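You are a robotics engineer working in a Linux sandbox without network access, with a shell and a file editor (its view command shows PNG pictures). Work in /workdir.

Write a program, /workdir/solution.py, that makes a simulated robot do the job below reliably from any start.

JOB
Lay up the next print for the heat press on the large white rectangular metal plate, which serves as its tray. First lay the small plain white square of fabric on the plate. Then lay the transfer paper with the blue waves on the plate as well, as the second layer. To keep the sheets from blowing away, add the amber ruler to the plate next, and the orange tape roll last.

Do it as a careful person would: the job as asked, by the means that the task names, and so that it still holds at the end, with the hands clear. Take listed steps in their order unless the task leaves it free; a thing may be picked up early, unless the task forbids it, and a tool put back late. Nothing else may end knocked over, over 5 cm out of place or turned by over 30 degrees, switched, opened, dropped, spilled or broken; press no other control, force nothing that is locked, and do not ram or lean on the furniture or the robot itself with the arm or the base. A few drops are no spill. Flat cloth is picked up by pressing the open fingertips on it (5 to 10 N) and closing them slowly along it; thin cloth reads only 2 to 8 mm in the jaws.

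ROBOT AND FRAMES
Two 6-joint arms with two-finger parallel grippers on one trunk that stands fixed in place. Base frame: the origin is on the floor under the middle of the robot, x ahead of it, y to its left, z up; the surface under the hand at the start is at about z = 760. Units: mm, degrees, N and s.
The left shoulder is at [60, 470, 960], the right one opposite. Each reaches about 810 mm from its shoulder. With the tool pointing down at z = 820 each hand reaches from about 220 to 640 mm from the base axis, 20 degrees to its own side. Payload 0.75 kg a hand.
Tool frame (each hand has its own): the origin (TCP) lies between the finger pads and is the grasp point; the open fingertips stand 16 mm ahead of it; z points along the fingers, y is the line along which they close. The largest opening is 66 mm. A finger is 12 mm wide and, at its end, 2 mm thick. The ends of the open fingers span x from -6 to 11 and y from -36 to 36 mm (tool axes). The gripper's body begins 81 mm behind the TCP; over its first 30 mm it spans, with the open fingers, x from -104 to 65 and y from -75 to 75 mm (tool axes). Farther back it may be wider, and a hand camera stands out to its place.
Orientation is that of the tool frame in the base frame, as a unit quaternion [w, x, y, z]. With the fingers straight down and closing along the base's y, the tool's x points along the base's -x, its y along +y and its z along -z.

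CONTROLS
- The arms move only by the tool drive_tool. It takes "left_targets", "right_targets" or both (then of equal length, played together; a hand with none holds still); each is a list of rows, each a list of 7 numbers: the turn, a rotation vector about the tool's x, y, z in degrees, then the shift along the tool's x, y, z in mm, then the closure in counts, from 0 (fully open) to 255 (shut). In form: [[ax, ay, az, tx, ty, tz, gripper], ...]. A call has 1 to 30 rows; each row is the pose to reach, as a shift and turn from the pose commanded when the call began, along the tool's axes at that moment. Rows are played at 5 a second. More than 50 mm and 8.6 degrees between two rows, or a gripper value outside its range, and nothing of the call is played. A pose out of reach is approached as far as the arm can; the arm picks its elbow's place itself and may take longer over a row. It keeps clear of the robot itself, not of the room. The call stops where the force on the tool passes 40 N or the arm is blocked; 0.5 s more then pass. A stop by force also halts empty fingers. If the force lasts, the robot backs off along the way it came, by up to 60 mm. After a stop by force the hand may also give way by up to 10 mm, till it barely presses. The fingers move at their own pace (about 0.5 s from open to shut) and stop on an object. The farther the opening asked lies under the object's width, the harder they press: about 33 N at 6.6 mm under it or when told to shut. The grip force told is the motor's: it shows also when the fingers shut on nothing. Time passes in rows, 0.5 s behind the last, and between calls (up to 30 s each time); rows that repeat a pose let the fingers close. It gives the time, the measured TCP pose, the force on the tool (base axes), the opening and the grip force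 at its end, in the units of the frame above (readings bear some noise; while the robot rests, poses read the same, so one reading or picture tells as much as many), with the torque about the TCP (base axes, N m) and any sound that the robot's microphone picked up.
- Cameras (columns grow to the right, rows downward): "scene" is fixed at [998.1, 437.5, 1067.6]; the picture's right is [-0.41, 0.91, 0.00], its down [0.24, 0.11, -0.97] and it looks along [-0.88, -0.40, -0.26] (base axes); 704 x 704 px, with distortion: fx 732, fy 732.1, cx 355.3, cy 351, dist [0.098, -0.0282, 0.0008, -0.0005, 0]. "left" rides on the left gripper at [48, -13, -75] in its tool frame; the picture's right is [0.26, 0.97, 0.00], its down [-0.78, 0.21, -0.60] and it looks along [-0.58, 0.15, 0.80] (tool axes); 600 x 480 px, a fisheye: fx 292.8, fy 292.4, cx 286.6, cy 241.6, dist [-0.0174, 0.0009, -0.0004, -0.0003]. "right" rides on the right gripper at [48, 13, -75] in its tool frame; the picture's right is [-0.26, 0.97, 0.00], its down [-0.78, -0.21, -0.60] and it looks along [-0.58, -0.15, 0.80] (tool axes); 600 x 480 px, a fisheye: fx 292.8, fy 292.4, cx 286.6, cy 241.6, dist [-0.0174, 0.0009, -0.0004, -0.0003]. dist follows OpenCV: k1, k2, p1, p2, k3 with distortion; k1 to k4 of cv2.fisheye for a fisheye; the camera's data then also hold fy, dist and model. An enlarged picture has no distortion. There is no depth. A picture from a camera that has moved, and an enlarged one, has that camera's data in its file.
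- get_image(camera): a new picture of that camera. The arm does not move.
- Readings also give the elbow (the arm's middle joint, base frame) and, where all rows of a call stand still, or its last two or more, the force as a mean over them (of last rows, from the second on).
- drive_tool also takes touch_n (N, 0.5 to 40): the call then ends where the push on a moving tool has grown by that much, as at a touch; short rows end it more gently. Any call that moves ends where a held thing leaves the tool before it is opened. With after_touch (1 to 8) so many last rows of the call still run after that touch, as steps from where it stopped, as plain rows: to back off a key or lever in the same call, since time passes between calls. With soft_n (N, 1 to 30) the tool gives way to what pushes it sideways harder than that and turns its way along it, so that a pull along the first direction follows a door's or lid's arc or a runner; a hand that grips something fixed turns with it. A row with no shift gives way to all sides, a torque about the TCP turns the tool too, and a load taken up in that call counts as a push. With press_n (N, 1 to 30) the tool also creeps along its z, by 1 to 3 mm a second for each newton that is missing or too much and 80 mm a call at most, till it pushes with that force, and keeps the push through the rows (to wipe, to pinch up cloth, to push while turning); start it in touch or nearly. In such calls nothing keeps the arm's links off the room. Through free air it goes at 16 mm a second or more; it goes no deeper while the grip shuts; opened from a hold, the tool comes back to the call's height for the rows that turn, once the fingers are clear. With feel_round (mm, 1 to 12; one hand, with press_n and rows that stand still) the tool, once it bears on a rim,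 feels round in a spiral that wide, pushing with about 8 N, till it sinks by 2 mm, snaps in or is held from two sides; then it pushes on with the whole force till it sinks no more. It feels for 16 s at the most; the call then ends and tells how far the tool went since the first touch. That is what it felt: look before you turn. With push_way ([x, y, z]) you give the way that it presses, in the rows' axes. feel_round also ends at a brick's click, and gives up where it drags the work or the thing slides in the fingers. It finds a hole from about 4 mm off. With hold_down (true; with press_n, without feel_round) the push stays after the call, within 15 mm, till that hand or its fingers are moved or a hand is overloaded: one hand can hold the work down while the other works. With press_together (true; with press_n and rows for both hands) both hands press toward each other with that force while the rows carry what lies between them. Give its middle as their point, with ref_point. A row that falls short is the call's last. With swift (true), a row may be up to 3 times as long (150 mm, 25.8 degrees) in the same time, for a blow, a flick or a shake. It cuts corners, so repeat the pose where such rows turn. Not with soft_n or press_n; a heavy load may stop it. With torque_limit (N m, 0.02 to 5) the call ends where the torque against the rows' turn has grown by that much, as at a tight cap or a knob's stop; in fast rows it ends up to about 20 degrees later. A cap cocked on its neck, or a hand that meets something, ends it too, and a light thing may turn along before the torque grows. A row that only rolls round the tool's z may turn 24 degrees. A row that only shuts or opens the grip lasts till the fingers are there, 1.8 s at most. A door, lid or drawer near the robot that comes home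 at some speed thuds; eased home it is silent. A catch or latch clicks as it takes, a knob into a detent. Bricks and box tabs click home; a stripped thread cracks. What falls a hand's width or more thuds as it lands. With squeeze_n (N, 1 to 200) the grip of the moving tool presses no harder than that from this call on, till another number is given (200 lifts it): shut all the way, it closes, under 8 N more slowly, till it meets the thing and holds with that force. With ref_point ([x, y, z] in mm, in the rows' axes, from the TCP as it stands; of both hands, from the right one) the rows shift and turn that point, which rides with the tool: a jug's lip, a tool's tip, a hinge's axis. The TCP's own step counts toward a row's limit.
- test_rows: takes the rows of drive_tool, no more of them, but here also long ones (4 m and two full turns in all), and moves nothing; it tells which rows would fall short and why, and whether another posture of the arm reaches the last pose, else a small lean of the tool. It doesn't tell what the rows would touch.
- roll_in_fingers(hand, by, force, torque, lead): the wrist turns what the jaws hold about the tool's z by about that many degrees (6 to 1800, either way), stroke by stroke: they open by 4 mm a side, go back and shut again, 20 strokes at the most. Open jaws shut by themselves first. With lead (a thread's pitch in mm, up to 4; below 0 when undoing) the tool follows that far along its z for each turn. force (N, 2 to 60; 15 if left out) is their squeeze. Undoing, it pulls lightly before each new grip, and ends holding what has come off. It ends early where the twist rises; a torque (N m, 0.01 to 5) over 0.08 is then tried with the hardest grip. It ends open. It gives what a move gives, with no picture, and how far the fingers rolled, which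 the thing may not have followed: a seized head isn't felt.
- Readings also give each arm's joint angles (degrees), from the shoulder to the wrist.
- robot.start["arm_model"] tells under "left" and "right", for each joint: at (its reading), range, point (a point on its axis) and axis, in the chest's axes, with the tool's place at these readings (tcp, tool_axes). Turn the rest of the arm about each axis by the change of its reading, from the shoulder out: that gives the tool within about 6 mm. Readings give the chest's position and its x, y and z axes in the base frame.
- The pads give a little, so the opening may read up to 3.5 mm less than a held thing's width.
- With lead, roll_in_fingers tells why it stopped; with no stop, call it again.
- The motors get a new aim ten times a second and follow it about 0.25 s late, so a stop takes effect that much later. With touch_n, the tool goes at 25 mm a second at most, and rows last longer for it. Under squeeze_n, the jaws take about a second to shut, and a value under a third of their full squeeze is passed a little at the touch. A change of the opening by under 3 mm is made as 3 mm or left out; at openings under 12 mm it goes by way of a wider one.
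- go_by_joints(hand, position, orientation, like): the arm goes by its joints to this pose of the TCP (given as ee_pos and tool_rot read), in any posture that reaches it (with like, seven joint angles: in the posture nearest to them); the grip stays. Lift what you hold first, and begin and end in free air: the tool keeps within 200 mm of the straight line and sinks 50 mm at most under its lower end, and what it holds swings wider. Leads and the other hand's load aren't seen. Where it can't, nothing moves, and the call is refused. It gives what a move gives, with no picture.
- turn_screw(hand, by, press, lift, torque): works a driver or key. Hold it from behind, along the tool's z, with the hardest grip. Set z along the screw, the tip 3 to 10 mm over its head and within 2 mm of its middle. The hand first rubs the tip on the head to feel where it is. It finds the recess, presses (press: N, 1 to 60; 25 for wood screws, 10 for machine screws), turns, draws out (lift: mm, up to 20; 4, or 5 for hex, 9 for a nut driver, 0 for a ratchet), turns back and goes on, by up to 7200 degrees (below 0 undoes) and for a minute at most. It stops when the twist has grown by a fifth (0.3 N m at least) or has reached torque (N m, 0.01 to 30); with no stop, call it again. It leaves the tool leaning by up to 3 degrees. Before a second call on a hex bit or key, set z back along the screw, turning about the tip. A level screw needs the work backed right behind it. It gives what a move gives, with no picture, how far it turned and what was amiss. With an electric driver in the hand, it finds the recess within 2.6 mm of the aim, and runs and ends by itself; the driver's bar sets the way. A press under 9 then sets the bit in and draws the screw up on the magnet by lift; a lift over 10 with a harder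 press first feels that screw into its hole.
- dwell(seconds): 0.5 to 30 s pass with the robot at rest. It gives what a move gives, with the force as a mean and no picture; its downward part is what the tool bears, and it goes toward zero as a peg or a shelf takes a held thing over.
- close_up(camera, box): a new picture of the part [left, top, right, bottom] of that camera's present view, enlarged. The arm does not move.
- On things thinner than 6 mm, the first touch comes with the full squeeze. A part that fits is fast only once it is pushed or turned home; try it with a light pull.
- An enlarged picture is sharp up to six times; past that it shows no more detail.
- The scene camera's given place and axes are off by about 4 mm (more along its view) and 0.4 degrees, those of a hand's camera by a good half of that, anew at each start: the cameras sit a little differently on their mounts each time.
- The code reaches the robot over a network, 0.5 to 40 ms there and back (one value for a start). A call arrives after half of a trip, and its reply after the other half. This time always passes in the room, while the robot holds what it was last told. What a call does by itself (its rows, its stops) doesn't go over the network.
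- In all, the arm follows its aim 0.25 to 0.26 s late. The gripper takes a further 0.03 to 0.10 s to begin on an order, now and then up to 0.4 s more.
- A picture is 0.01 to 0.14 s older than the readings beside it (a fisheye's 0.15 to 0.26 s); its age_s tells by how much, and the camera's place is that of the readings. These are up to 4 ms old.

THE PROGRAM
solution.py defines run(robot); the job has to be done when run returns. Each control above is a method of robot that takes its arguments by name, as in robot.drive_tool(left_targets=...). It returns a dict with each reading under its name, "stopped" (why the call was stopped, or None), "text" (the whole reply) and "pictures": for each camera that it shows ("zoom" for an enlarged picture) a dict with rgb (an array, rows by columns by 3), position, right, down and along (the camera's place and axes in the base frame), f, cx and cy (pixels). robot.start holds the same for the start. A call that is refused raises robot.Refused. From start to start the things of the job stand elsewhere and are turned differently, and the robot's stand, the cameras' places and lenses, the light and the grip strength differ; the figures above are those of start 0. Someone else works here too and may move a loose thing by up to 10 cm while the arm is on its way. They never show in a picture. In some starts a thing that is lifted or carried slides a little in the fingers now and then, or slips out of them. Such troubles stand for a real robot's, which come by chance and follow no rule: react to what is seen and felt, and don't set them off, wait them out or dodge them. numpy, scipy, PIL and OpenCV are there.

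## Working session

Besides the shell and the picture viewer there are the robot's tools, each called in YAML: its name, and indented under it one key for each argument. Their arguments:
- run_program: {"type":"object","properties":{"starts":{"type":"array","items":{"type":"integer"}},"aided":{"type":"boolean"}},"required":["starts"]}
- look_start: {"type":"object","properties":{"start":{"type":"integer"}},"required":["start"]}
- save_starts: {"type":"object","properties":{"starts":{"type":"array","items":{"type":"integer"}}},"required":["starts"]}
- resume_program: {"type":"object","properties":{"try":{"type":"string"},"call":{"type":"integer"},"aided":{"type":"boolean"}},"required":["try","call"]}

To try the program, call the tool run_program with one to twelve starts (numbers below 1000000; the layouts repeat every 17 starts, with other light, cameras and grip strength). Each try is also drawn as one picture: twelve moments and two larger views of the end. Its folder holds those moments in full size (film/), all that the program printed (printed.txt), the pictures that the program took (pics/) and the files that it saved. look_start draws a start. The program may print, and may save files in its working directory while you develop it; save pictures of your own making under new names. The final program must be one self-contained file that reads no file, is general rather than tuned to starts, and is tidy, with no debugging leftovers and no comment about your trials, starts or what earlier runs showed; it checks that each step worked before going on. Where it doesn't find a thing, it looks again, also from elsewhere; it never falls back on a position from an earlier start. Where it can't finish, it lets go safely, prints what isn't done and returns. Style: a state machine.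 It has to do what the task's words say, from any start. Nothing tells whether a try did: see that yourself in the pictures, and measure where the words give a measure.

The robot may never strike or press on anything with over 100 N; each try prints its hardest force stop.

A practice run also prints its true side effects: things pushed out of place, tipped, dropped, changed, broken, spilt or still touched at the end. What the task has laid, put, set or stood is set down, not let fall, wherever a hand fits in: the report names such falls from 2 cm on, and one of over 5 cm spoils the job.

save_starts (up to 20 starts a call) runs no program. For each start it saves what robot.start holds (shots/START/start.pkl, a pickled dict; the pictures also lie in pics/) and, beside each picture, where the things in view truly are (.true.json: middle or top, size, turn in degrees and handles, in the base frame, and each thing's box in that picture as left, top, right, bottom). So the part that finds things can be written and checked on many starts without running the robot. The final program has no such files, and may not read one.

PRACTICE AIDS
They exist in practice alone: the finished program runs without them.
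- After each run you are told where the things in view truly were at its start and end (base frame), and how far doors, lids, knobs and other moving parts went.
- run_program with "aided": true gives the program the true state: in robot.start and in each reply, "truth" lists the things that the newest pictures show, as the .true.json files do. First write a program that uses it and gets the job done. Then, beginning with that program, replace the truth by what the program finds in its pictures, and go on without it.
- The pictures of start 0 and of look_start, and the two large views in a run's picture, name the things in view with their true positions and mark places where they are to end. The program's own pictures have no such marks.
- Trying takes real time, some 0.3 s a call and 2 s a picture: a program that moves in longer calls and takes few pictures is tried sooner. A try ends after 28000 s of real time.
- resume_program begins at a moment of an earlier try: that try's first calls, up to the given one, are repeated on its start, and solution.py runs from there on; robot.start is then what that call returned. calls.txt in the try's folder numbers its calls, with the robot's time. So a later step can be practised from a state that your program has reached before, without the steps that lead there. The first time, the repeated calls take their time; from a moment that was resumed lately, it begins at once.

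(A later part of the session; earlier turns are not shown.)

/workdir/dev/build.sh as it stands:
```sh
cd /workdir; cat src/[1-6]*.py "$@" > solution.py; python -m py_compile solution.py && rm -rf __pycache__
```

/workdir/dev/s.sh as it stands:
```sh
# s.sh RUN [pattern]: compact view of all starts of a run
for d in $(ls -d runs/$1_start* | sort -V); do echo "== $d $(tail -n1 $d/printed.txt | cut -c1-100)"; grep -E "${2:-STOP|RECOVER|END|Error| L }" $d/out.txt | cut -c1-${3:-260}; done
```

```bash
cd /workdir; sh dev/s.sh 039 "RES|STOP|RECOVER|Error" 130 | cut -c1-130 | sed 's/Not done.*//'
```

```text
== runs/039_start612 
 35 RES fwd  r trail 20/25 turn 76 drift 23/-53 err 4,-6 y5 open 1.00 top 5 pap 0
 69 RES back r trail 35/30 turn -82 drift -69/12 err 1,2 y-4 open 1.00 top 12 pap 0
 99 RES fwd  r trail 20/30 turn 80 drift 28/-52 err 4,-3 y3 open 1.00 top 5 pap 0
132 RES back r trail 30/25 turn -79 drift -67/12 err 0,2 y-4 open 1.00 top 12 pap 0
162 RES fwd  r trail 20/30 turn 80 drift 28/-52 err 3,-2 y2 open 1.00 top 5 pap 0
== runs/039_start613 
 36 RES fwd  r trail 30/40 turn 44 drift 28/-15 err 3,-2 y4 open 1.00 top 5 pap 0
 67 RES back r trail 40/35 turn -48 drift -30/17 err 3,-4 y4 open 1.00 top 10 pap 0
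 97 RES fwd  r trail 30/40 turn 38 drift 20/-17 err 3,-1 y1 open 1.00 top 5 pap 0
128 RES back r trail 40/35 turn -45 drift -27/18 err 1,2 y3 open 1.00 top 8 pap 0
158 RES fwd  r trail 30/40 turn 38 drift 22/-15 err 2,-1 y1 open 1.00 top 6 pap 0
== runs/039_start615 
 33 RES fwd  l trail 35/30 turn 74 drift 30/-43 err 3,4 y1 open 1.00 top 5 pap 0
 65 RES back l HANG  0/35 turn -75 drift -138/-62 err 0,0 y-7 open 1.00 top 7 pap 1
 96 RES fwd  l trail 35/30 turn 82 drift 38/-43 err 4,4 y3 open 1.00 top 6 pap 0
127 RES back l HANG  0/35 turn -78 drift -140/-62 err -2,0 y-6 open 1.00 top 4 pap 4
158 RES fwd  l trail 35/30 turn 81 drift 36/-44 err 4,3 y2 open 1.00 top 5 pap 0
== runs/039_start617 
 37 RES fwd  r trail 30/35 turn 66 drift 37/-29 err 9,-6 y5 open 1.00 top 7 pap 0
 71 RES back r trail 40/40 turn -72 drift -50/21 err 5,7 y-7 open 0.96 top 12 pap 0
 76 RES fwd  r trail 35/40 turn 72 drift 43/-29 err -155,113 y16 open 0.96 top 12 pap 0
 85 RES fwd  r trail 35/40 turn 72 drift 43/-29 err -156,113 y16 open 0.96 top 12 pap 0
115 RES fwd  r trail 35/40 turn 72 drift 43/-29 err 8,-8 y11 open 1.00 top 8 pap 0
146 RES back r trail 40/40 turn -78 drift -57/20 err 4,-6 y4 open 1.00 top 5 pap 0
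176 RES fwd  r trail 30/35 turn 60 drift 28/-31 err 4,-2 y3 open 1.00 top 5 pap 0
== runs/039_start618 
 37 RES fwd  r trail 30/35 turn 67 drift 44/-23 err 7,-6 y5 open 1.00 top 6 pap 0
 73 RES back r trail 35/35 turn -73 drift -45/28 err 5,0 y-1 open 1.00 top 6 pap 0
105 RES fwd  r trail 30/35 turn 68 drift 44/-24 err 6,-1 y2 open 1.00 top 5 pap 0
138 RES back r trail 35/35 turn -70 drift -41/29 err 7,0 y-1 open 1.00 top 9 pap 0
169 RES fwd  r trail 30/35 turn 67 drift 42/-24 err 6,-1 y1 open 1.00 top 5 pap 0
== runs/039_start628 
 35 RES fwd  r trail 15/15 turn 84 drift 51/-33 err 5,-3 y7 open 1.00 top 7 pap 0
 67 RES back r HANG  0/0 turn 88 drift 48/-39 err 4,0 y0 open 1.00 top 6 pap 0
 96 RES fwd  r trail 15/15 turn 85 drift 52/-32 err 2,-3 y2 open 1.00 top 7 pap 0
129 RES back r HANG  0/0 turn 92 drift 52/-39 err 2,-4 y4 open 1.00 top 4 pap 0
157 RES fwd  r trail 10/15 turn 80 drift 46/-33 err 1,-3 y2 open 1.00 top 6 pap 0
```

```bash
cd /workdir; sh dev/build.sh dev/wrap.py
```

```text
(no output)
```

run_program:
  starts: [614,616,619,620,621,622,623,624,625,626,627]
  aided: true

```text
start 614: the program ran to its end; ended at 238 s after 120 calls; force stops 0; side effects: none; picture: runs/040_start614/film.png
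truly, at the start (base frame, mm): blank fabric patch middle [490.0, -90.0, 761.0], its own corners [[447.0, -48.0, 761.0], [453.0, -138.0, 761.0], [533.0, -132.0, 761.0], [527.0, -42.0, 761.0]], 100% lying open; blank photo plate middle [512.0, 50.0, 761.0], turned -90.0 degrees; wave transfer middle [370.0, -90.0, 760.0], its own corners [[325.0, -36.0, 760.0], [316.0, -135.0, 760.0], [415.0, -144.0, 760.0], [424.0, -45.0, 760.0]], 100% lying open; amber ruler middle [582.0, 220.0, 761.0], turned -90.0 degrees; heat tape roll middle [489.0, 180.0, 766.0], turned 37.0 degrees; lint roller middle [685.0, 110.0, 786.0], turned -86.0 degrees; sticky roll middle [688.0, 56.0, 786.0], turned to 0.0 degrees (shut 0.0, open 360.0)
truly, at the end (base frame, mm): blank fabric patch middle [514.0, 60.0, 762.0], its own corners [[459.0, 84.0, 762.0], [497.0, 2.0, 762.0], [569.0, 36.0, 762.0], [531.0, 117.0, 763.0]], 100% lying open; blank photo plate middle [512.0, 50.0, 761.0], turned -90.0 degrees; wave transfer middle [506.0, 51.0, 764.0], its own corners [[473.0, -4.0, 761.0], [558.0, 9.0, 761.0], [547.0, 108.0, 763.0], [448.0, 90.0, 762.0]], 99% lying open; amber ruler middle [510.0, 76.0, 765.0], turned -1.0 degrees; heat tape roll middle [512.0, 39.0, 775.0], turned 4.0 degrees; flower transfer middle [620.0, 470.0, 760.0], its own corners [[565.0, 514.0, 760.0], [576.0, 415.0, 760.0], [675.0, 426.0, 760.0], [664.0, 525.0, 760.0]], 100% lying open
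truly, parts that move: sticky roll turns from 0 (shut) to 360 (open) degrees: 0 at the start, 0 to 0 on the way, 0 at the end
The print is laid up.

start 616: the program ran to its end; ended at 205 s after 112 calls; force stops 0; side effects: none; picture: runs/040_start616/film.png
truly, at the start (base frame, mm): blank fabric patch middle [440.0, -140.0, 761.0], its own corners [[397.0, -98.0, 761.0], [403.0, -188.0, 761.0], [483.0, -182.0, 761.0], [477.0, -92.0, 761.0]], 100% lying open; blank photo plate middle [339.0, 19.0, 761.0], turned 121.0 degrees; wave transfer middle [320.0, -140.0, 760.0], its own corners [[275.0, -86.0, 760.0], [266.0, -186.0, 760.0], [365.0, -194.0, 760.0], [374.0, -95.0, 760.0]], 100% lying open; amber ruler middle [416.0, 234.0, 761.0], turned -151.0 degrees; heat tape roll middle [255.0, 268.0, 766.0], turned 37.0 degrees; lint roller middle [523.0, 106.0, 786.0], turned -86.0 degrees; sticky roll middle [526.0, 52.0, 786.0], turned to 0.0 degrees (shut 0.0, open 360.0); flower transfer middle [570.0, 420.0, 760.0], its own corners [[515.0, 464.0, 760.0], [526.0, 365.0, 760.0], [625.0, 375.0, 760.0], [615.0, 475.0, 760.0]], 100% lying open
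truly, at the end (base frame, mm): blank fabric patch middle [340.0, 29.0, 762.0], its own corners [[280.0, 31.0, 762.0], [346.0, -31.0, 762.0], [400.0, 28.0, 762.0], [334.0, 89.0, 764.0]], 100% lying open; blank photo plate middle [339.0, 19.0, 761.0], turned 121.0 degrees; wave transfer middle [340.0, 20.0, 764.0], its own corners [[355.0, 88.0, 763.0], [271.0, 33.0, 763.0], [327.0, -46.0, 763.0], [404.0, 2.0, 761.0]], 100% lying open; amber ruler middle [327.0, 36.0, 765.0], turned -149.0 degrees; heat tape roll middle [346.0, 9.0, 775.0], turned 5.0 degrees; flower transfer middle [570.0, 420.0, 760.0], its own corners [[515.0, 464.0, 760.0], [526.0, 365.0, 760.0], [625.0, 375.0, 760.0], [615.0, 475.0, 760.0]], 100% lying open; lint roller middle [523.0, 106.0, 786.0], turned -86.0 degrees
truly, parts that move: sticky roll turns from 0 (shut) to 360 (open) degrees: 0 at the start, 0 to 0 on the way, 0 at the end
The print is laid up.

start 619: the program ran to its end; ended at 210 s after 115 calls; force stops 0; side effects: none; picture: runs/040_start619/film.png
truly, at the start (base frame, mm): blank fabric patch middle [440.0, -40.0, 761.0], its own corners [[397.0, 2.0, 761.0], [403.0, -88.0, 761.0], [483.0, -82.0, 761.0], [477.0, 8.0, 761.0]], 100% lying open; blank photo plate middle [385.0, 150.0, 761.0], turned 74.0 degrees; wave transfer middle [320.0, -40.0, 760.0], its own corners [[275.0, 14.0, 760.0], [266.0, -85.0, 760.0], [365.0, -94.0, 760.0], [374.0, 5.0, 760.0]], 100% lying open; amber ruler middle [437.0, 456.0, 761.0], turned -33.0 degrees; heat tape roll middle [254.0, 387.0, 766.0], turned -177.0 degrees; lint roller middle [523.0, 225.0, 786.0], turned -86.0 degrees; flower transfer middle [570.0, 520.0, 760.0], its own corners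 [[515.0, 564.0, 760.0], [526.0, 465.0, 760.0], [625.0, 476.0, 760.0], [614.0, 575.0, 760.0]], 100% lying open; sticky roll middle [526.0, 171.0, 786.0], turned to 0.0 degrees (shut 0.0, open 360.0)
truly, at the end (base frame, mm): blank fabric patch middle [403.0, 155.0, 762.0], its own corners [[360.0, 196.0, 762.0], [367.0, 107.0, 762.0], [447.0, 114.0, 762.0], [439.0, 204.0, 762.0]], 100% lying open; blank photo plate middle [385.0, 150.0, 761.0], turned 74.0 degrees; wave transfer middle [385.0, 148.0, 764.0], its own corners [[331.0, 108.0, 761.0], [419.0, 90.0, 762.0], [444.0, 186.0, 763.0], [345.0, 205.0, 762.0]], 98% lying open; amber ruler middle [389.0, 173.0, 765.0], turned -16.0 degrees; heat tape roll middle [381.0, 138.0, 775.0], turned 91.0 degrees; flower transfer middle [570.0, 520.0, 760.0], its own corners [[515.0, 564.0, 760.0], [526.0, 465.0, 760.0], [625.0, 476.0, 760.0], [614.0, 575.0, 760.0]], 100% lying open; lint roller middle [523.0, 225.0, 786.0], turned -86.0 degrees; sticky roll middle [526.0, 171.0, 786.0], turned to 0.0 degrees (shut 0.0, open 360.0)
truly, parts that move: sticky roll turns from 0 (shut) to 360 (open) degrees: 0 at the start, 0 to 0 on the way, 0 at the end
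The print is laid up.

start 620: the program ran to its end; ended at 222 s after 120 calls; force stops 0; side effects: none; picture: runs/040_start620/film.png
truly, at the start (base frame, mm): blank fabric patch middle [440.0, -90.0, 761.0], its own corners [[397.0, -48.0, 761.0], [403.0, -138.0, 761.0], [483.0, -132.0, 761.0], [477.0, -42.0, 761.0]], 100% lying open; blank photo plate middle [431.0, 50.0, 761.0], turned -90.0 degrees; wave transfer middle [320.0, -90.0, 760.0], its own corners [[275.0, -36.0, 760.0], [266.0, -136.0, 760.0], [365.0, -144.0, 760.0], [374.0, -45.0, 760.0]], 100% lying open; amber ruler middle [501.0, 220.0, 761.0], turned -90.0 degrees; heat tape roll middle [362.0, 201.0, 766.0], turned 175.0 degrees; lint roller middle [604.0, 110.0, 786.0], turned -86.0 degrees; flower transfer middle [570.0, 470.0, 760.0], its own corners [[515.0, 514.0, 760.0], [526.0, 415.0, 760.0], [625.0, 425.0, 760.0], [615.0, 525.0, 760.0]], 100% lying open; sticky roll middle [607.0, 56.0, 786.0], turned to 0.0 degrees (shut 0.0, open 360.0)
truly, at the end (base frame, mm): blank fabric patch middle [436.0, 52.0, 762.0], its own corners [[386.0, 85.0, 762.0], [410.0, -2.0, 762.0], [486.0, 20.0, 762.0], [462.0, 106.0, 762.0]], 100% lying open; blank photo plate middle [431.0, 50.0, 761.0], turned -90.0 degrees; wave transfer middle [430.0, 51.0, 764.0], its own corners [[388.0, -2.0, 761.0], [480.0, 6.0, 761.0], [476.0, 104.0, 763.0], [376.0, 95.0, 763.0]], 100% lying open; amber ruler middle [428.0, 75.0, 764.0], turned -1.0 degrees; heat tape roll middle [429.0, 38.0, 774.0], turned 139.0 degrees; flower transfer middle [570.0, 470.0, 760.0], its own corners [[515.0, 514.0, 760.0], [526.0, 415.0, 760.0], [625.0, 425.0, 760.0], [615.0, 525.0, 760.0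]], 100% lying open
truly, parts that move: sticky roll turns from 0 (shut) to 360 (open) degrees: 0 at the start, 0 to 0 on the way, 0 at the end
The print is laid up.

start 621: the program ran to its end; ended at 215 s after 112 calls; force stops 0; side effects: none; picture: runs/040_start621/film.png
truly, at the start (base frame, mm): blank fabric patch middle [440.0, -90.0, 761.0], its own corners [[397.0, -48.0, 761.0], [403.0, -138.0, 761.0], [483.0, -132.0, 761.0], [477.0, -42.0, 761.0]], 100% lying open; blank photo plate middle [439.0, 51.0, 761.0], turned 81.0 degrees; wave transfer middle [320.0, -90.0, 760.0], its own corners [[275.0, -36.0, 760.0], [266.0, -136.0, 760.0], [365.0, -144.0, 760.0], [374.0, -45.0, 760.0]], 100% lying open; amber ruler middle [425.0, 323.0, 761.0], turned 21.0 degrees; heat tape roll middle [249.0, 213.0, 766.0], turned 136.0 degrees; sticky roll middle [589.0, 56.0, 786.0], turned to 0.0 degrees (shut 0.0, open 360.0); lint roller middle [586.0, 110.0, 786.0], turned -86.0 degrees; flower transfer middle [570.0, 470.0, 760.0], its own corners [[515.0, 514.0, 760.0], [526.0, 415.0, 760.0], [625.0, 425.0, 760.0], [615.0, 525.0, 760.0]], 100% lying open
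truly, at the end (base frame, mm): blank fabric patch middle [442.0, 50.0, 762.0], its own corners [[392.0, 83.0, 762.0], [415.0, -4.0, 762.0], [493.0, 17.0, 762.0], [469.0, 104.0, 762.0]], 100% lying open; blank photo plate middle [439.0, 51.0, 761.0], turned 81.0 degrees; wave transfer middle [435.0, 53.0, 764.0], its own corners [[385.0, 6.0, 761.0], [473.0, -2.0, 761.0], [490.0, 96.0, 763.0], [390.0, 105.0, 761.0]], 99% lying open; amber ruler middle [441.0, 76.0, 765.0], turned -10.0 degrees; heat tape roll middle [436.0, 38.0, 775.0], turned 48.0 degrees; flower transfer middle [570.0, 470.0, 760.0], its own corners [[515.0, 514.0, 760.0], [526.0, 415.0, 760.0], [625.0, 425.0, 760.0], [615.0, 525.0, 760.0]], 100% lying open
truly, parts that move: sticky roll turns from 0 (shut) to 360 (open) degrees: 0 at the start, 0 to 0 on the way, 0 at the end
The print is laid up.

start 622: the program ran to its end; ended at 213 s after 113 calls; force stops 0; side effects: none; picture: runs/040_start622/film.png
truly, at the start (base frame, mm): blank fabric patch middle [490.0, -90.0, 761.0], its own corners [[447.0, -48.0, 761.0], [453.0, -138.0, 761.0], [533.0, -132.0, 761.0], [527.0, -42.0, 761.0]], 100% lying open; blank photo plate middle [447.0, 50.0, 761.0], turned -90.0 degrees; wave transfer middle [370.0, -90.0, 760.0], its own corners [[325.0, -36.0, 760.0], [316.0, -136.0, 760.0], [415.0, -144.0, 760.0], [424.0, -45.0, 760.0]], 100% lying open; amber ruler middle [468.0, 295.0, 761.0], turned -19.0 degrees; heat tape roll middle [437.0, 181.0, 766.0], turned -81.0 degrees; sticky roll middle [623.0, 56.0, 786.0], turned to 0.0 degrees (shut 0.0, open 360.0); lint roller middle [620.0, 110.0, 786.0], turned -86.0 degrees
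truly, at the end (base frame, mm): blank fabric patch middle [447.0, 62.0, 762.0], its own corners [[394.0, 88.0, 762.0], [428.0, 6.0, 762.0], [501.0, 37.0, 762.0], [466.0, 119.0, 762.0]], 100% lying open; blank photo plate middle [447.0, 50.0, 761.0], turned -90.0 degrees; wave transfer middle [445.0, 51.0, 765.0], its own corners [[400.0, 1.0, 761.0], [485.0, -1.0, 761.0], [497.0, 97.0, 762.0], [397.0, 101.0, 763.0]], 99% lying open; amber ruler middle [445.0, 75.0, 765.0], turned -2.0 degrees; heat tape roll middle [446.0, 38.0, 775.0], turned -124.0 degrees; flower transfer middle [620.0, 470.0, 760.0], its own corners [[565.0, 514.0, 760.0], [576.0, 415.0, 760.0], [675.0, 425.0, 760.0], [665.0, 525.0, 760.0]], 100% lying open
truly, parts that move: sticky roll turns from 0 (shut) to 360 (open) degrees: 0 at the start, 0 to 0 on the way, 0 at the end
The print is laid up.

start 623: the program ran to its end; ended at 239 s after 118 calls; force stops 0; side effects: none; picture: runs/040_start623/film.png
truly, at the start (base frame, mm): blank fabric patch middle [440.0, -140.0, 761.0], its own corners [[397.0, -98.0, 761.0], [403.0, -188.0, 761.0], [483.0, -182.0, 761.0], [477.0, -92.0, 761.0]], 100% lying open; blank photo plate middle [426.0, 43.0, 761.0], turned 89.0 degrees; wave transfer middle [320.0, -140.0, 760.0], its own corners [[275.0, -86.0, 760.0], [266.0, -186.0, 760.0], [365.0, -194.0, 760.0], [374.0, -95.0, 760.0]], 100% lying open; amber ruler middle [442.0, 324.0, 761.0], turned -143.0 degrees; heat tape roll middle [287.0, 267.0, 766.0], turned -113.0 degrees; lint roller middle [523.0, 153.0, 786.0], turned -86.0 degrees; sticky roll middle [526.0, 99.0, 786.0], turned to 0.0 degrees (shut 0.0, open 360.0); flower transfer middle [570.0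, 420.0, 760.0], its own corners [[515.0, 464.0, 760.0], [526.0, 365.0, 760.0], [625.0, 375.0, 760.0], [615.0, 475.0, 760.0]], 100% lying open
truly, at the end (base frame, mm): blank fabric patch middle [425.0, 56.0, 762.0], its own corners [[380.0, 95.0, 762.0], [392.0, 6.0, 762.0], [471.0, 17.0, 762.0], [459.0, 106.0, 762.0]], 100% lying open; blank photo plate middle [426.0, 43.0, 761.0], turned 89.0 degrees; wave transfer middle [426.0, 44.0, 765.0], its own corners [[468.0, 95.0, 765.0], [377.0, 90.0, 768.0], [379.0, -8.0, 761.0], [479.0, -1.0, 761.0]], 100% lying open; amber ruler middle [426.0, 20.0, 765.0], turned -180.0 degrees; heat tape roll middle [426.0, 54.0, 776.0], turned -148.0 degrees; flower transfer middle [570.0, 420.0, 760.0], its own corners [[515.0, 464.0, 760.0], [526.0, 365.0, 760.0], [625.0, 375.0, 760.0], [615.0, 475.0, 760.0]], 100% lying open; lint roller middle [523.0, 153.0, 786.0], turned -86.0 degrees
truly, parts that move: sticky roll turns from 0 (shut) to 360 (open) degrees: 0 at the start, 0 to 0 on the way, 0 at the end
The print is laid up.

start 624: the program ran to its end; ended at 241 s after 124 calls; force stops 0; side effects: none; picture: runs/040_start624/film.png
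truly, at the start (base frame, mm): blank fabric patch middle [490.0, -90.0, 761.0], its own corners [[447.0, -48.0, 761.0], [453.0, -138.0, 761.0], [533.0, -132.0, 761.0], [527.0, -42.0, 761.0]], 100% lying open; blank photo plate middle [467.0, 55.0, 761.0], turned -77.0 degrees; wave transfer middle [370.0, -90.0, 760.0], its own corners [[325.0, -36.0, 760.0], [316.0, -136.0, 760.0], [415.0, -144.0, 760.0], [424.0, -45.0, 760.0]], 100% lying open; amber ruler middle [618.0, 220.0, 761.0], turned -90.0 degrees; heat tape roll middle [476.0, 234.0, 766.0], turned -7.0 degrees; flower transfer middle [620.0, 470.0, 760.0], its own corners [[565.0, 514.0, 760.0], [576.0, 415.0, 760.0], [675.0, 425.0, 760.0], [665.0, 525.0, 760.0]], 100% lying open; lint roller middle [721.0, 110.0, 786.0], turned -86.0 degrees; sticky roll middle [724.0, 56.0, 786.0], turned to 0.0 degrees (shut 0.0, open 360.0)
truly, at the end (base frame, mm): blank fabric patch middle [468.0, 55.0, 762.0], its own corners [[413.0, 78.0, 762.0], [452.0, -2.0, 762.0], [524.0, 33.0, 762.0], [484.0, 113.0, 762.0]], 100% lying open; blank photo plate middle [467.0, 55.0, 761.0], turned -77.0 degrees; wave transfer middle [463.0, 54.0, 765.0], its own corners [[429.0, -3.0, 764.0], [522.0, 19.0, 763.0], [498.0, 114.0, 763.0], [401.0, 87.0, 764.0]], 100% lying open; amber ruler middle [659.0, 224.0, 761.0], turned -91.0 degrees; heat tape roll middle [476.0, 234.0, 766.0], turned -7.0 degrees; flower transfer middle [620.0, 470.0, 760.0], its own corners [[565.0, 514.0, 760.0], [576.0, 415.0, 760.0], [675.0, 425.0, 760.0], [665.0, 525.0, 760.0]], 100% lying open
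truly, parts that move: sticky roll turns from 0 (shut) to 360 (open) degrees: 0 at the start, 0 to 0 on the way, 0 at the end
Not done: ruler, tape roll

start 625: the program ran to its end; ended at 205 s after 115 calls; force stops 0; side effects: none; picture: runs/040_start625/film.png
truly, at the start (base frame, mm): blank fabric patch middle [440.0, -40.0, 761.0], its own corners [[397.0, 2.0, 761.0], [403.0, -88.0, 761.0], [483.0, -82.0, 761.0], [477.0, 8.0, 761.0]], 100% lying open; blank photo plate middle [383.0, 147.0, 761.0], turned 76.0 degrees; wave transfer middle [320.0, -40.0, 760.0], its own corners [[275.0, 14.0, 760.0], [266.0, -86.0, 760.0], [365.0, -94.0, 760.0], [374.0, 5.0, 760.0]], 100% lying open; amber ruler middle [370.0, 464.0, 761.0], turned 154.0 degrees; heat tape roll middle [287.0, 307.0, 766.0], turned 104.0 degrees; lint roller middle [523.0, 232.0, 786.0], turned -86.0 degrees; sticky roll middle [526.0, 178.0, 786.0], turned to 0.0 degrees (shut 0.0, open 360.0); flower transfer middle [570.0, 520.0, 760.0], its own corners [[515.0, 564.0, 760.0], [526.0, 465.0, 760.0], [625.0, 475.0, 760.0], [615.0, 575.0, 760.0]], 100% lying open
truly, at the end (base frame, mm): blank fabric patch middle [380.0, 152.0, 762.0], its own corners [[334.0, 189.0, 762.0], [349.0, 101.0, 762.0], [428.0, 114.0, 762.0], [411.0, 203.0, 762.0]], 100% lying open; blank photo plate middle [383.0, 147.0, 761.0], turned 76.0 degrees; wave transfer middle [385.0, 152.0, 764.0], its own corners [[330.0, 116.0, 761.0], [420.0, 93.0, 762.0], [444.0, 189.0, 762.0], [346.0, 210.0, 763.0]], 100% lying open; amber ruler middle [383.0, 164.0, 764.0], turned 166.0 degrees; heat tape roll middle [376.0, 135.0, 776.0], turned 37.0 degrees; flower transfer middle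 [570.0, 520.0, 760.0], its own corners [[515.0, 564.0, 760.0], [526.0, 465.0, 760.0], [625.0, 475.0, 760.0], [615.0, 575.0, 760.0]], 100% lying open; lint roller middle [523.0, 232.0, 786.0], turned -86.0 degrees; sticky roll middle [526.0, 178.0, 786.0], turned to 0.0 degrees (shut 0.0, open 360.0)
truly, parts that move: sticky roll turns from 0 (shut) to 360 (open) degrees: 0 at the start, 0 to 0 on the way, 0 at the end
The print is laid up.

start 626: the program ran to its end; ended at 238 s after 116 calls; force stops 0; side effects: none; picture: runs/040_start626/film.png
truly, at the start (base frame, mm): blank fabric patch middle [440.0, -140.0, 761.0], its own corners [[397.0, -98.0, 761.0], [403.0, -188.0, 761.0], [483.0, -182.0, 761.0], [477.0, -92.0, 761.0]], 100% lying open; blank photo plate middle [474.0, 0.0, 761.0], turned -90.0 degrees; wave transfer middle [320.0, -140.0, 760.0], its own corners [[275.0, -86.0, 760.0], [266.0, -186.0, 760.0], [365.0, -194.0, 760.0], [374.0, -95.0, 760.0]], 100% lying open; amber ruler middle [544.0, 170.0, 761.0], turned -90.0 degrees; heat tape roll middle [440.0, 186.0, 766.0], turned -70.0 degrees; lint roller middle [647.0, 60.0, 786.0], turned -86.0 degrees; sticky roll middle [650.0, 6.0, 786.0], turned to 0.0 degrees (shut 0.0, open 360.0); flower transfer middle [570.0, 420.0, 760.0], its own corners [[515.0, 464.0, 760.0], [526.0, 365.0, 760.0], [625.0, 375.0, 760.0], [615.0, 475.0, 760.0]], 100% lying open
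truly, at the end (base frame, mm): blank fabric patch middle [461.0, 7.0, 762.0], its own corners [[416.0, 47.0, 762.0], [426.0, -42.0, 762.0], [506.0, -32.0, 762.0], [495.0, 57.0, 762.0]], 100% lying open; blank photo plate middle [474.0, 0.0, 761.0], turned -90.0 degrees; wave transfer middle [471.0, 4.0, 765.0], its own corners [[517.0, 55.0, 763.0], [417.0, 47.0, 763.0], [432.0, -48.0, 761.0], [517.0, -42.0, 761.0]], 96% lying open; amber ruler middle [472.0, 26.0, 766.0], turned -2.0 degrees; heat tape roll middle [475.0, -10.0, 776.0], turned -107.0 degrees; flower transfer middle [570.0, 420.0, 760.0], its own corners [[515.0, 464.0, 760.0], [526.0, 365.0, 760.0], [625.0, 375.0, 760.0], [615.0, 475.0, 760.0]], 100% lying open
truly, parts that move: sticky roll turns from 0 (shut) to 360 (open) degrees: 0 at the start, 0 to 0 on the way, 0 at the end
The print is laid up.

start 627: the program ran to its end; ended at 216 s after 114 calls; force stops 0; side effects: none; picture: runs/040_start627/film.png
truly, at the start (base frame, mm): blank fabric patch middle [440.0, -140.0, 761.0], its own corners [[397.0, -98.0, 761.0], [403.0, -188.0, 761.0], [483.0, -182.0, 761.0], [477.0, -92.0, 761.0]], 100% lying open; blank photo plate middle [320.0, 19.0, 761.0], turned 163.0 degrees; wave transfer middle [320.0, -140.0, 760.0], its own corners [[275.0, -86.0, 760.0], [266.0, -185.0, 760.0], [365.0, -194.0, 760.0], [374.0, -95.0, 760.0]], 100% lying open; amber ruler middle [447.0, 232.0, 761.0], turned -178.0 degrees; heat tape roll middle [250.0, 270.0, 766.0], turned -6.0 degrees; lint roller middle [523.0, 112.0, 786.0], turned -86.0 degrees; sticky roll middle [526.0, 58.0, 786.0], turned to 0.0 degrees (shut 0.0, open 360.0); flower transfer middle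 [570.0, 420.0, 760.0], its own corners [[515.0, 464.0, 760.0], [526.0, 365.0, 760.0], [625.0, 376.0, 760.0], [614.0, 475.0, 760.0]], 100% lying open
truly, at the end (base frame, mm): blank fabric patch middle [312.0, 22.0, 762.0], its own corners [[258.0, -4.0, 762.0], [344.0, -29.0, 762.0], [366.0, 47.0, 762.0], [280.0, 72.0, 763.0]], 100% lying open; blank photo plate middle [320.0, 19.0, 761.0], turned 162.0 degrees; wave transfer middle [320.0, 16.0, 764.0], its own corners [[292.0, 78.0, 761.0], [257.0, -7.0, 762.0], [346.0, -49.0, 763.0], [384.0, 44.0, 763.0]], 100% lying open; amber ruler middle [335.0, 16.0, 764.0], turned 73.0 degrees; heat tape roll middle [306.0, 24.0, 775.0], turned 2.0 degrees; flower transfer middle [570.0, 420.0, 760.0], its own corners [[515.0, 464.0, 760.0], [526.0, 365.0, 760.0], [625.0, 376.0, 760.0], [614.0, 475.0, 760.0]], 100% lying open; lint roller middle [523.0, 112.0, 786.0], turned -86.0 degrees
truly, parts that move: sticky roll turns from 0 (shut) to 360 (open) degrees: 0 at the start, 0 to 0 on the way, 0 at the end
The print is laid up.
```

```bash
cd /workdir; sh dev/s.sh 040 "STOP|RECOVER|Error|END|RECAL" 250 | sed 's/ cz \[[^]]*\]//g; s/END pla at.* on fab/END fab/'; for d in runs/040_*; do grep -m1 " T fab" $d/out.txt | cut -c1-60; done
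```

```text
== runs/040_start614 The print is laid up.
120 END pla at 512 50 y0 onpla fab 2 10 y25 open 1.00 top 3 | wav -6 1 y10 open 0.99 top 16 | rul -2 26 y-1 z [3, 8] tilt 3 | tap 0 -11 y4 z [6, 23] tilt 3
== runs/040_start616 The print is laid up.
112 END pla at 339 19 y211 onp fab -6 -8 y16 open 1.00 top 4 | wav -0 -0 y2 open 1.00 top 15 | rul 2 -21 y0 z [3, 6] tilt 1 | tap -1 12 y-26 z [5, 26] tilt 4
== runs/040_start619 The print is laid up.
115 END fab -16 -10 y21 open 1.00 top 4 | wav -1 3 y5 open 0.98 top 15 | rul 2 -23 y0 z [3, 7] tilt 2 | tap 1 13 y17 z [5, 25] tilt 4
== runs/040_start620 The print is laid up.
120 END pla at 431 50 y0 onpla fab 5 2 y16 open 1.00 top 2 | wav -1 1 y5 open 1.00 top 15 | rul -3 25 y-1 z [3, 6] tilt 0 | tap -2 -12 y-41 z [5, 24] tilt 3
== runs/040_start621 The print is laid up.
112 END pla at 439 51 y171 onp fab -3 0 y24 open 1.00 top 3 | wav 4 0 y4 open 0.99 top 16 | rul 2 -25 y-1 z [3, 8] tilt 3 | tap 1 13 y-33 z [5, 25] tilt 3
== runs/040_start622 The print is laid up.
113 END pla at 447 50 y0 onpla fab 0 12 y23 open 1.00 top 3 | wav -2 -0 y-2 open 0.99 top 18 | rul -2 25 y-2 z [3, 8] tilt 4 | tap -1 -12 y-34 z [5, 25] tilt 4
== runs/040_start623 The print is laid up.
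118 END pla at 426 43 y179 onp fab 1 -13 y9 open 1.00 top 3 | wav 0 -1 y5 open 1.00 top 14 | rul -0 23 y1 z [2, 8] tilt 5 | tap 0 -11 y33 z [4, 29] tilt 6
== runs/040_start624 Not done: ruler, tape roll
124 END pla at 467 55 y13 onpl fab 1 0 y13 open 1.00 top 3 | wav -5 0 y1 open 1.00 top 15 | rul 225 121 y-14 z [0, 3] tilt 0 | tap 49 172 y-20 z [0, 12] tilt 0
== runs/040_start625 The print is laid up.
115 END fab 4 -4 y24 open 1.00 top 2 | wav -1 -5 y1 open 1.00 top 15 | rul 4 -16 y0 z [3, 6] tilt 0 | tap 4 13 y-39 z [4, 28] tilt 5
== runs/040_start626 The print is laid up.
116 END pla at 474 0 y0 onplat fab -13 8 y7 open 1.00 top 3 | wav -3 3 y4 open 0.96 top 17 | rul -2 26 y-2 z [3, 8] tilt 5 | tap 1 -10 y-17 z [5, 27] tilt 5
== runs/040_start627 The print is laid up.
114 END pla at 320 19 y252 onp fab 0 -8 y2 open 1.00 top 4 | wav 2 1 y-4 open 1.00 top 15 | rul -2 15 y1 z [3, 6] tilt 1 | tap -0 -15 y20 z [5, 25] tilt 4
 34       T fab 0 5 y24 open 1.00 top 5 cz [2, 2, 2, 2] => s
 36       T fab -5 -8 y16 open 1.00 top 5 cz [2, 2, 2, 3] =>
 36       T fab -15 -11 y22 open 1.00 top 7 cz [5, 2, 2, 2] 
 35       T fab 3 4 y16 open 1.00 top 5 cz [2, 2, 2, 2] => s
 35       T fab -2 -4 y23 open 1.00 top 4 cz [3, 2, 2, 2] =>
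 35       T fab 0 8 y25 open 1.00 top 5 cz [2, 2, 2, 2] => s
 34       T fab -3 -7 y10 open 1.00 top 6 cz [2, 2, 2, 2] =>
 36       T fab 0 2 y13 open 1.00 top 5 cz [2, 2, 2, 2] => s
 36       T fab 1 -2 y25 open 1.00 top 5 cz [2, 2, 2, 2] => 
 35       T fab 2 4 y3 open 1.00 top 5 cz [2, 2, 2, 2] => so
 34       T fab -1 -4 y4 open 1.00 top 6 cz [3, 2, 2, 2] => 
```

```bash
cd /workdir; n=$(grep -n "APPROACH LAY rul\|APPROACH DRAG rul" runs/040_start624/out.txt | head -1 | cut -d: -f1); tail -n +$((n-5)) runs/040_start624/out.txt | cut -c1-190
```

```text
 65    move l (456.1 5.9 h95.0 y12.7 l30.1 r-0.31) err -1.3 0.9 h1.3 y0.1 r-0.02 w29.8
 66    move l (450.9 68.4 h170.0 y-31.5 l12.0 r0.00) err -0.8 -1.5 h2.9 y-0.3 r-0.63 w65.8
 67    look l pla[9, -1] oth[12, -2] rul[11, -2] tap[10, -1] | unk ['wav'] (449.8 66.7 h173.7 y-31.8 l12.1 r-0.56)
 67       T fab 1 0 y13 open 1.00 top 3 cz [2, 2, 2, 2] | wav -5 0 y1 open 1.00 top 15 cz [4, 3, 3, 4] => sound 2 
 67 CHECK -> PLAN 
 67 PLAN -> APPROACH LAY ruler left grip [-20.0, 0.0] y0 o48 lean 25/25 berth [0.0, 25.0, 0.0] tw -76/66 st 586/513 cost 12.5
 68    move l (628.8 238.0 h95.0 y-90.4 l25.0 r0.00) err 0.5 -0.8 h-1.6 y-0.2 r-0.40 w47.8
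 69    look l pla[10, -2] rul[12, -3] tap[12, -1] | unk [] (629.6 237.8 h93.7 y-90.8 l25.1 r-0.15)
 70    move l (630.4 256.0 h40.0 y-90.6 l25.0 r0.00) err 0.3 -1.4 h-5.1 y-0.2 r-0.51 w47.8
 71    look l rul[13, -3] tap[11, -1] | unk [] (631.4 253.9 h35.4 y-90.8 l25.0 r-0.49)
 71 APPROACH -> PLAN 
 71 PLAN -> APPROACH DRAG ruler left grip [-45.0, 0.0] y60 o14 lean 30/30 berth [605.0, 248.0, -91.0] tw -15/-16 st 559/470 cost 16.5
 72    move l (631.4 253.9 h95.0 y-90.8 l25.0 r-0.49) err -1.9 1.2 h-12.4 y0.4 r-1.13 w47.8
 73    move l (689.5 258.6 h95.0 y-31.3 l30.0 r0.00) err -1.7 -0.1 h4.2 y-0.1 r-0.16 w13.8
 74    look l rul[12, -3] | unk [] (688.8 257.9 h99.3 y-31.4 l30.4 r-0.12)
 75    move l (669.0 270.8 h40.0 y-31.3 l30.0 r0.00) err -0.8 0.0 h1.5 y0.1 r-0.25 w13.8
 76    look l rul[12, -3] | unk [] (668.4 271.0 h41.9 y-31.2 l30.3 r-0.17)
 78    move l (682.4 262.7 h13.0 y-31.2 l30.0 r0.00) err 0.7 -0.0 h-0.3 y0.2 r0.06 w13.8
 79    look l rul[12, -3] | unk [] (682.7 262.8 h13.2 y-31.0 l30.0 r0.07)
 79 APPROACH -> DRAG 
 80    move l (685.6 260.9 h7.0 y-31.2 l30.0 r0.00) err 1.2 -1.4 h1.1 y-0.1 r-0.08 w13.8
 81    press [3.0] {} (688.9 258.1 h3.9 y-31.3 l30.6 r-0.13) w 13.8 ff 0.1 F [-17.4, 4.4, 7.9]
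 84    move l (599.3 299.3 h45.0 y-30.6 l36.5 r1.58) err -17.3 6.9 h-37.4 y-1.2 r-1.01 w13.8
 84 DRAG -> CHECK 
 85    move l (581.9 306.1 h95.0 y-31.8 l31.7 r0.57) err -5.6 2.1 h-6.1 y0.1 r-0.18 w13.8
 86    move l (584.5 248.9 h170.0 y-15.6 l16.0 r0.00) err 0.4 1.8 h-3.7 y0.2 r0.34 w66.0
 87    look l pla[9, -2] oth[13, -2] rul[12, -3] | unk [] (584.9 250.7 h166.3 y-15.4 l15.5 r0.31)
 88    move l (451.8 67.8 h170.0 y-31.5 l12.0 r0.00) err 1.1 2.8 h-2.8 y0.1 r0.51 w66.0
 89    look l pla[9, -2] oth[13, -2] rul[12, -3] tap[11, -2] | unk [] (452.4 70.8 h167.2 y-31.4 l11.2 r0.54)
 89       T fab 1 0 y13 open 1.00 top 3 cz [2, 2, 2, 2] | wav -5 0 y1 open 1.00 top 15 cz [4, 3, 3, 4] | rul 242 109 y-14 z [0, 3] tilt 0 => sound 2 known True [243.0, 110.0, -104.0] 150x28
 89 CHECK -> PLAN 
 89 PLAN -> APPROACH DRAG ruler left grip [-45.0, 0.0] y60 o14 lean 30/30 berth [606.0, 247.0, -91.0] tw -15/-16 st 560/471 cost 16.8
 90    move l (690.7 257.8 h95.0 y-31.3 l30.0 r0.00) err -0.8 -1.3 h-3.3 y-0.1 r-0.00 w14.3
 91    look l rul[11, -3] | unk [] (690.3 255.8 h91.5 y-31.4 l29.8 r0.08)
 92    move l (670.5 270.0 h40.0 y-31.1 l30.0 r0.00) err 3.1 0.7 h2.5 y-0.1 r-0.12 w14.3
 93    look l rul[11, -3] | unk [] (674.1 270.8 h42.9 y-31.1 l30.3 r-0.07)
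 95    move l (683.8 261.9 h13.0 y-31.1 l30.0 r0.00) err 1.1 -0.8 h1.6 y0.4 r0.04 w14.3
 96    look l rul[12, -3] | unk [] (684.7 261.2 h15.0 y-30.7 l30.3 r0.08)
 96 APPROACH -> DRAG 
 97    move l (686.8 260.1 h7.0 y-31.0 l30.0 r0.00) err -1.4 0.4 h-3.2 y0.1 r0.22 w14.3
 98    press [3.0] {} (687.2 259.9 h3.5 y-31.1 l30.1 r0.38) w 14.3 ff 0.1 F [-19.4, 5.5, 7.0]
101    move l (602.4 296.4 h45.0 y-30.6 l36.3 r1.76) err -17.3 7.0 h-39.4 y-0.5 r-1.04 w14.3
101 DRAG -> CHECK 
102    move l (585.0 303.4 h95.0 y-31.0 l31.5 r0.73) err -5.3 1.9 h-4.1 y-0.4 r-0.05 w14.3
103    move l (588.0 246.7 h170.0 y-15.7 l16.0 r0.00) err -1.0 1.5 h-4.8 y0.1 r0.12 w66.0
104    look l pla[9, -2] oth[13, -2] rul[12, -3] | unk [] (587.0 248.5 h165.3 y-15.6 l15.2 r0.10)
105    move l (451.8 67.9 h170.0 y-31.5 l12.0 r0.00) err -0.2 1.6 h-2.8 y0.3 r0.37 w66.0
106    look l pla[10, -2] oth[13, -2] rul[12, -3] tap[11, -2] | unk [] (451.2 69.1 h167.2 y-31.2 l11.8 r0.36)
106       T fab 1 0 y13 open 1.00 top 3 cz [2, 2, 2, 2] | wav -5 0 y1 open 1.00 top 15 cz [4, 3, 3, 4] | rul 245 107 y-14 z [0, 3] tilt 0 => sound 2 known True [246.0, 108.0, -104.0] 150x28
106 CHECK -> PLAN 
106 PLAN -> APPROACH DRAG ruler left grip [-45.0, 0.0] y60 o14 lean 30/30 berth [611.0, 245.0, -91.0] tw -15/-16 st 565/476 cost 17.9
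107    move l (695.0 256.0 h95.0 y-31.4 l30.0 r0.00) err -0.2 -0.4 h-2.4 y0.0 r-0.37 w13.9
108    look l rul[12, -3] | unk [] (695.3 255.3 h92.1 y-31.4 l29.3 r-0.28)
109    move l (675.1 268.2 h40.0 y-31.4 l30.0 r0.00) err 3.1 0.1 h3.5 y-0.0 r0.16 w13.9
110    look l rul[12, -3] | unk [] (678.9 268.3 h44.2 y-31.4 l30.6 r0.18)
112    move l (688.3 260.0 h13.0 y-31.4 l30.0 r0.00) err -0.4 0.4 h-1.3 y0.0 r-0.11 w13.9
113    look l rul[12, -3] | unk [] (687.7 260.5 h11.6 y-31.4 l29.7 r-0.09)
113 APPROACH -> DRAG 
114    move l (691.4 258.1 h7.0 y-31.4 l30.0 r0.00) err 1.1 -0.9 h-1.5 y-0.1 r0.08 w13.9
115    press [3.0] {} (694.7 256.0 h3.6 y-31.3 l30.6 r0.21) w 13.9 ff 0.0 F [-11.6, 3.8, 8.0]
118    move l (604.8 296.4 h45.0 y-30.6 l36.3 r1.76) err -17.4 6.7 h-37.8 y-0.9 r-0.92 w13.9
118 DRAG -> CHECK 
119    move l (587.4 303.1 h95.0 y-31.5 l31.7 r0.84) err -5.4 2.1 h-5.2 y-0.3 r-0.28 w13.9
120    move l (590.3 246.5 h170.0 y-15.6 l16.0 r0.00) err -0.8 2.6 h-4.9 y-0.1 r0.14 w65.6
121    look l pla[10, -2] oth[13, -3] rul[11, -3] | unk [] (589.5 249.4 h164.9 y-15.7 l15.2 r0.13)
122    move l (451.9 68.1 h170.0 y-31.5 l12.0 r0.00) err 1.8 2.2 h-3.0 y0.2 r0.58 w65.6
123    look l pla[10, -2] oth[13, -3] rul[12, -3] tap[11, -2] | unk [] (453.5 70.2 h166.8 y-31.2 l11.6 r0.57)
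123       T fab 1 0 y13 open 1.00 top 3 cz [2, 2, 2, 2] | wav -5 0 y1 open 1.00 top 15 cz [4, 3, 3, 4] | rul 225 121 y-14 z [0, 3] tilt 0 => sound 2 known True [226.0, 122.0, -104.0] 150x28
123 CHECK -> PLAN 
123 PLAN -> FINISH 
124    move l (330.0 480.0 h220.0 y-15.0 l5.0 r0.00) err 0.5 -2.3 h-1.3 y-0.2 r-0.42 w65.6
124 FINISH -> DONE 
124 END pla at 467 55 y13 onpl fab 1 0 y13 open 1.00 top 3 cz [2, 2, 2, 2] | wav -5 0 y1 open 1.00 top 15 cz [4, 3, 3, 4] | rul 225 121 y-14 z [0, 3] tilt 0 | tap 49 172 y-20 z [0, 12] tilt 
124 left [ 1.1  0.2 -0.2 -2.5 -3.5 -0.8] [-0.79  1.97 -0.73 -0.24  0.2  -0.02]
124 right [-1.6  0.2 -0.2  3.4 -0.3  2.2] [-0.15 -0.92 -5.57  0.04 -0.12  0.03]
```

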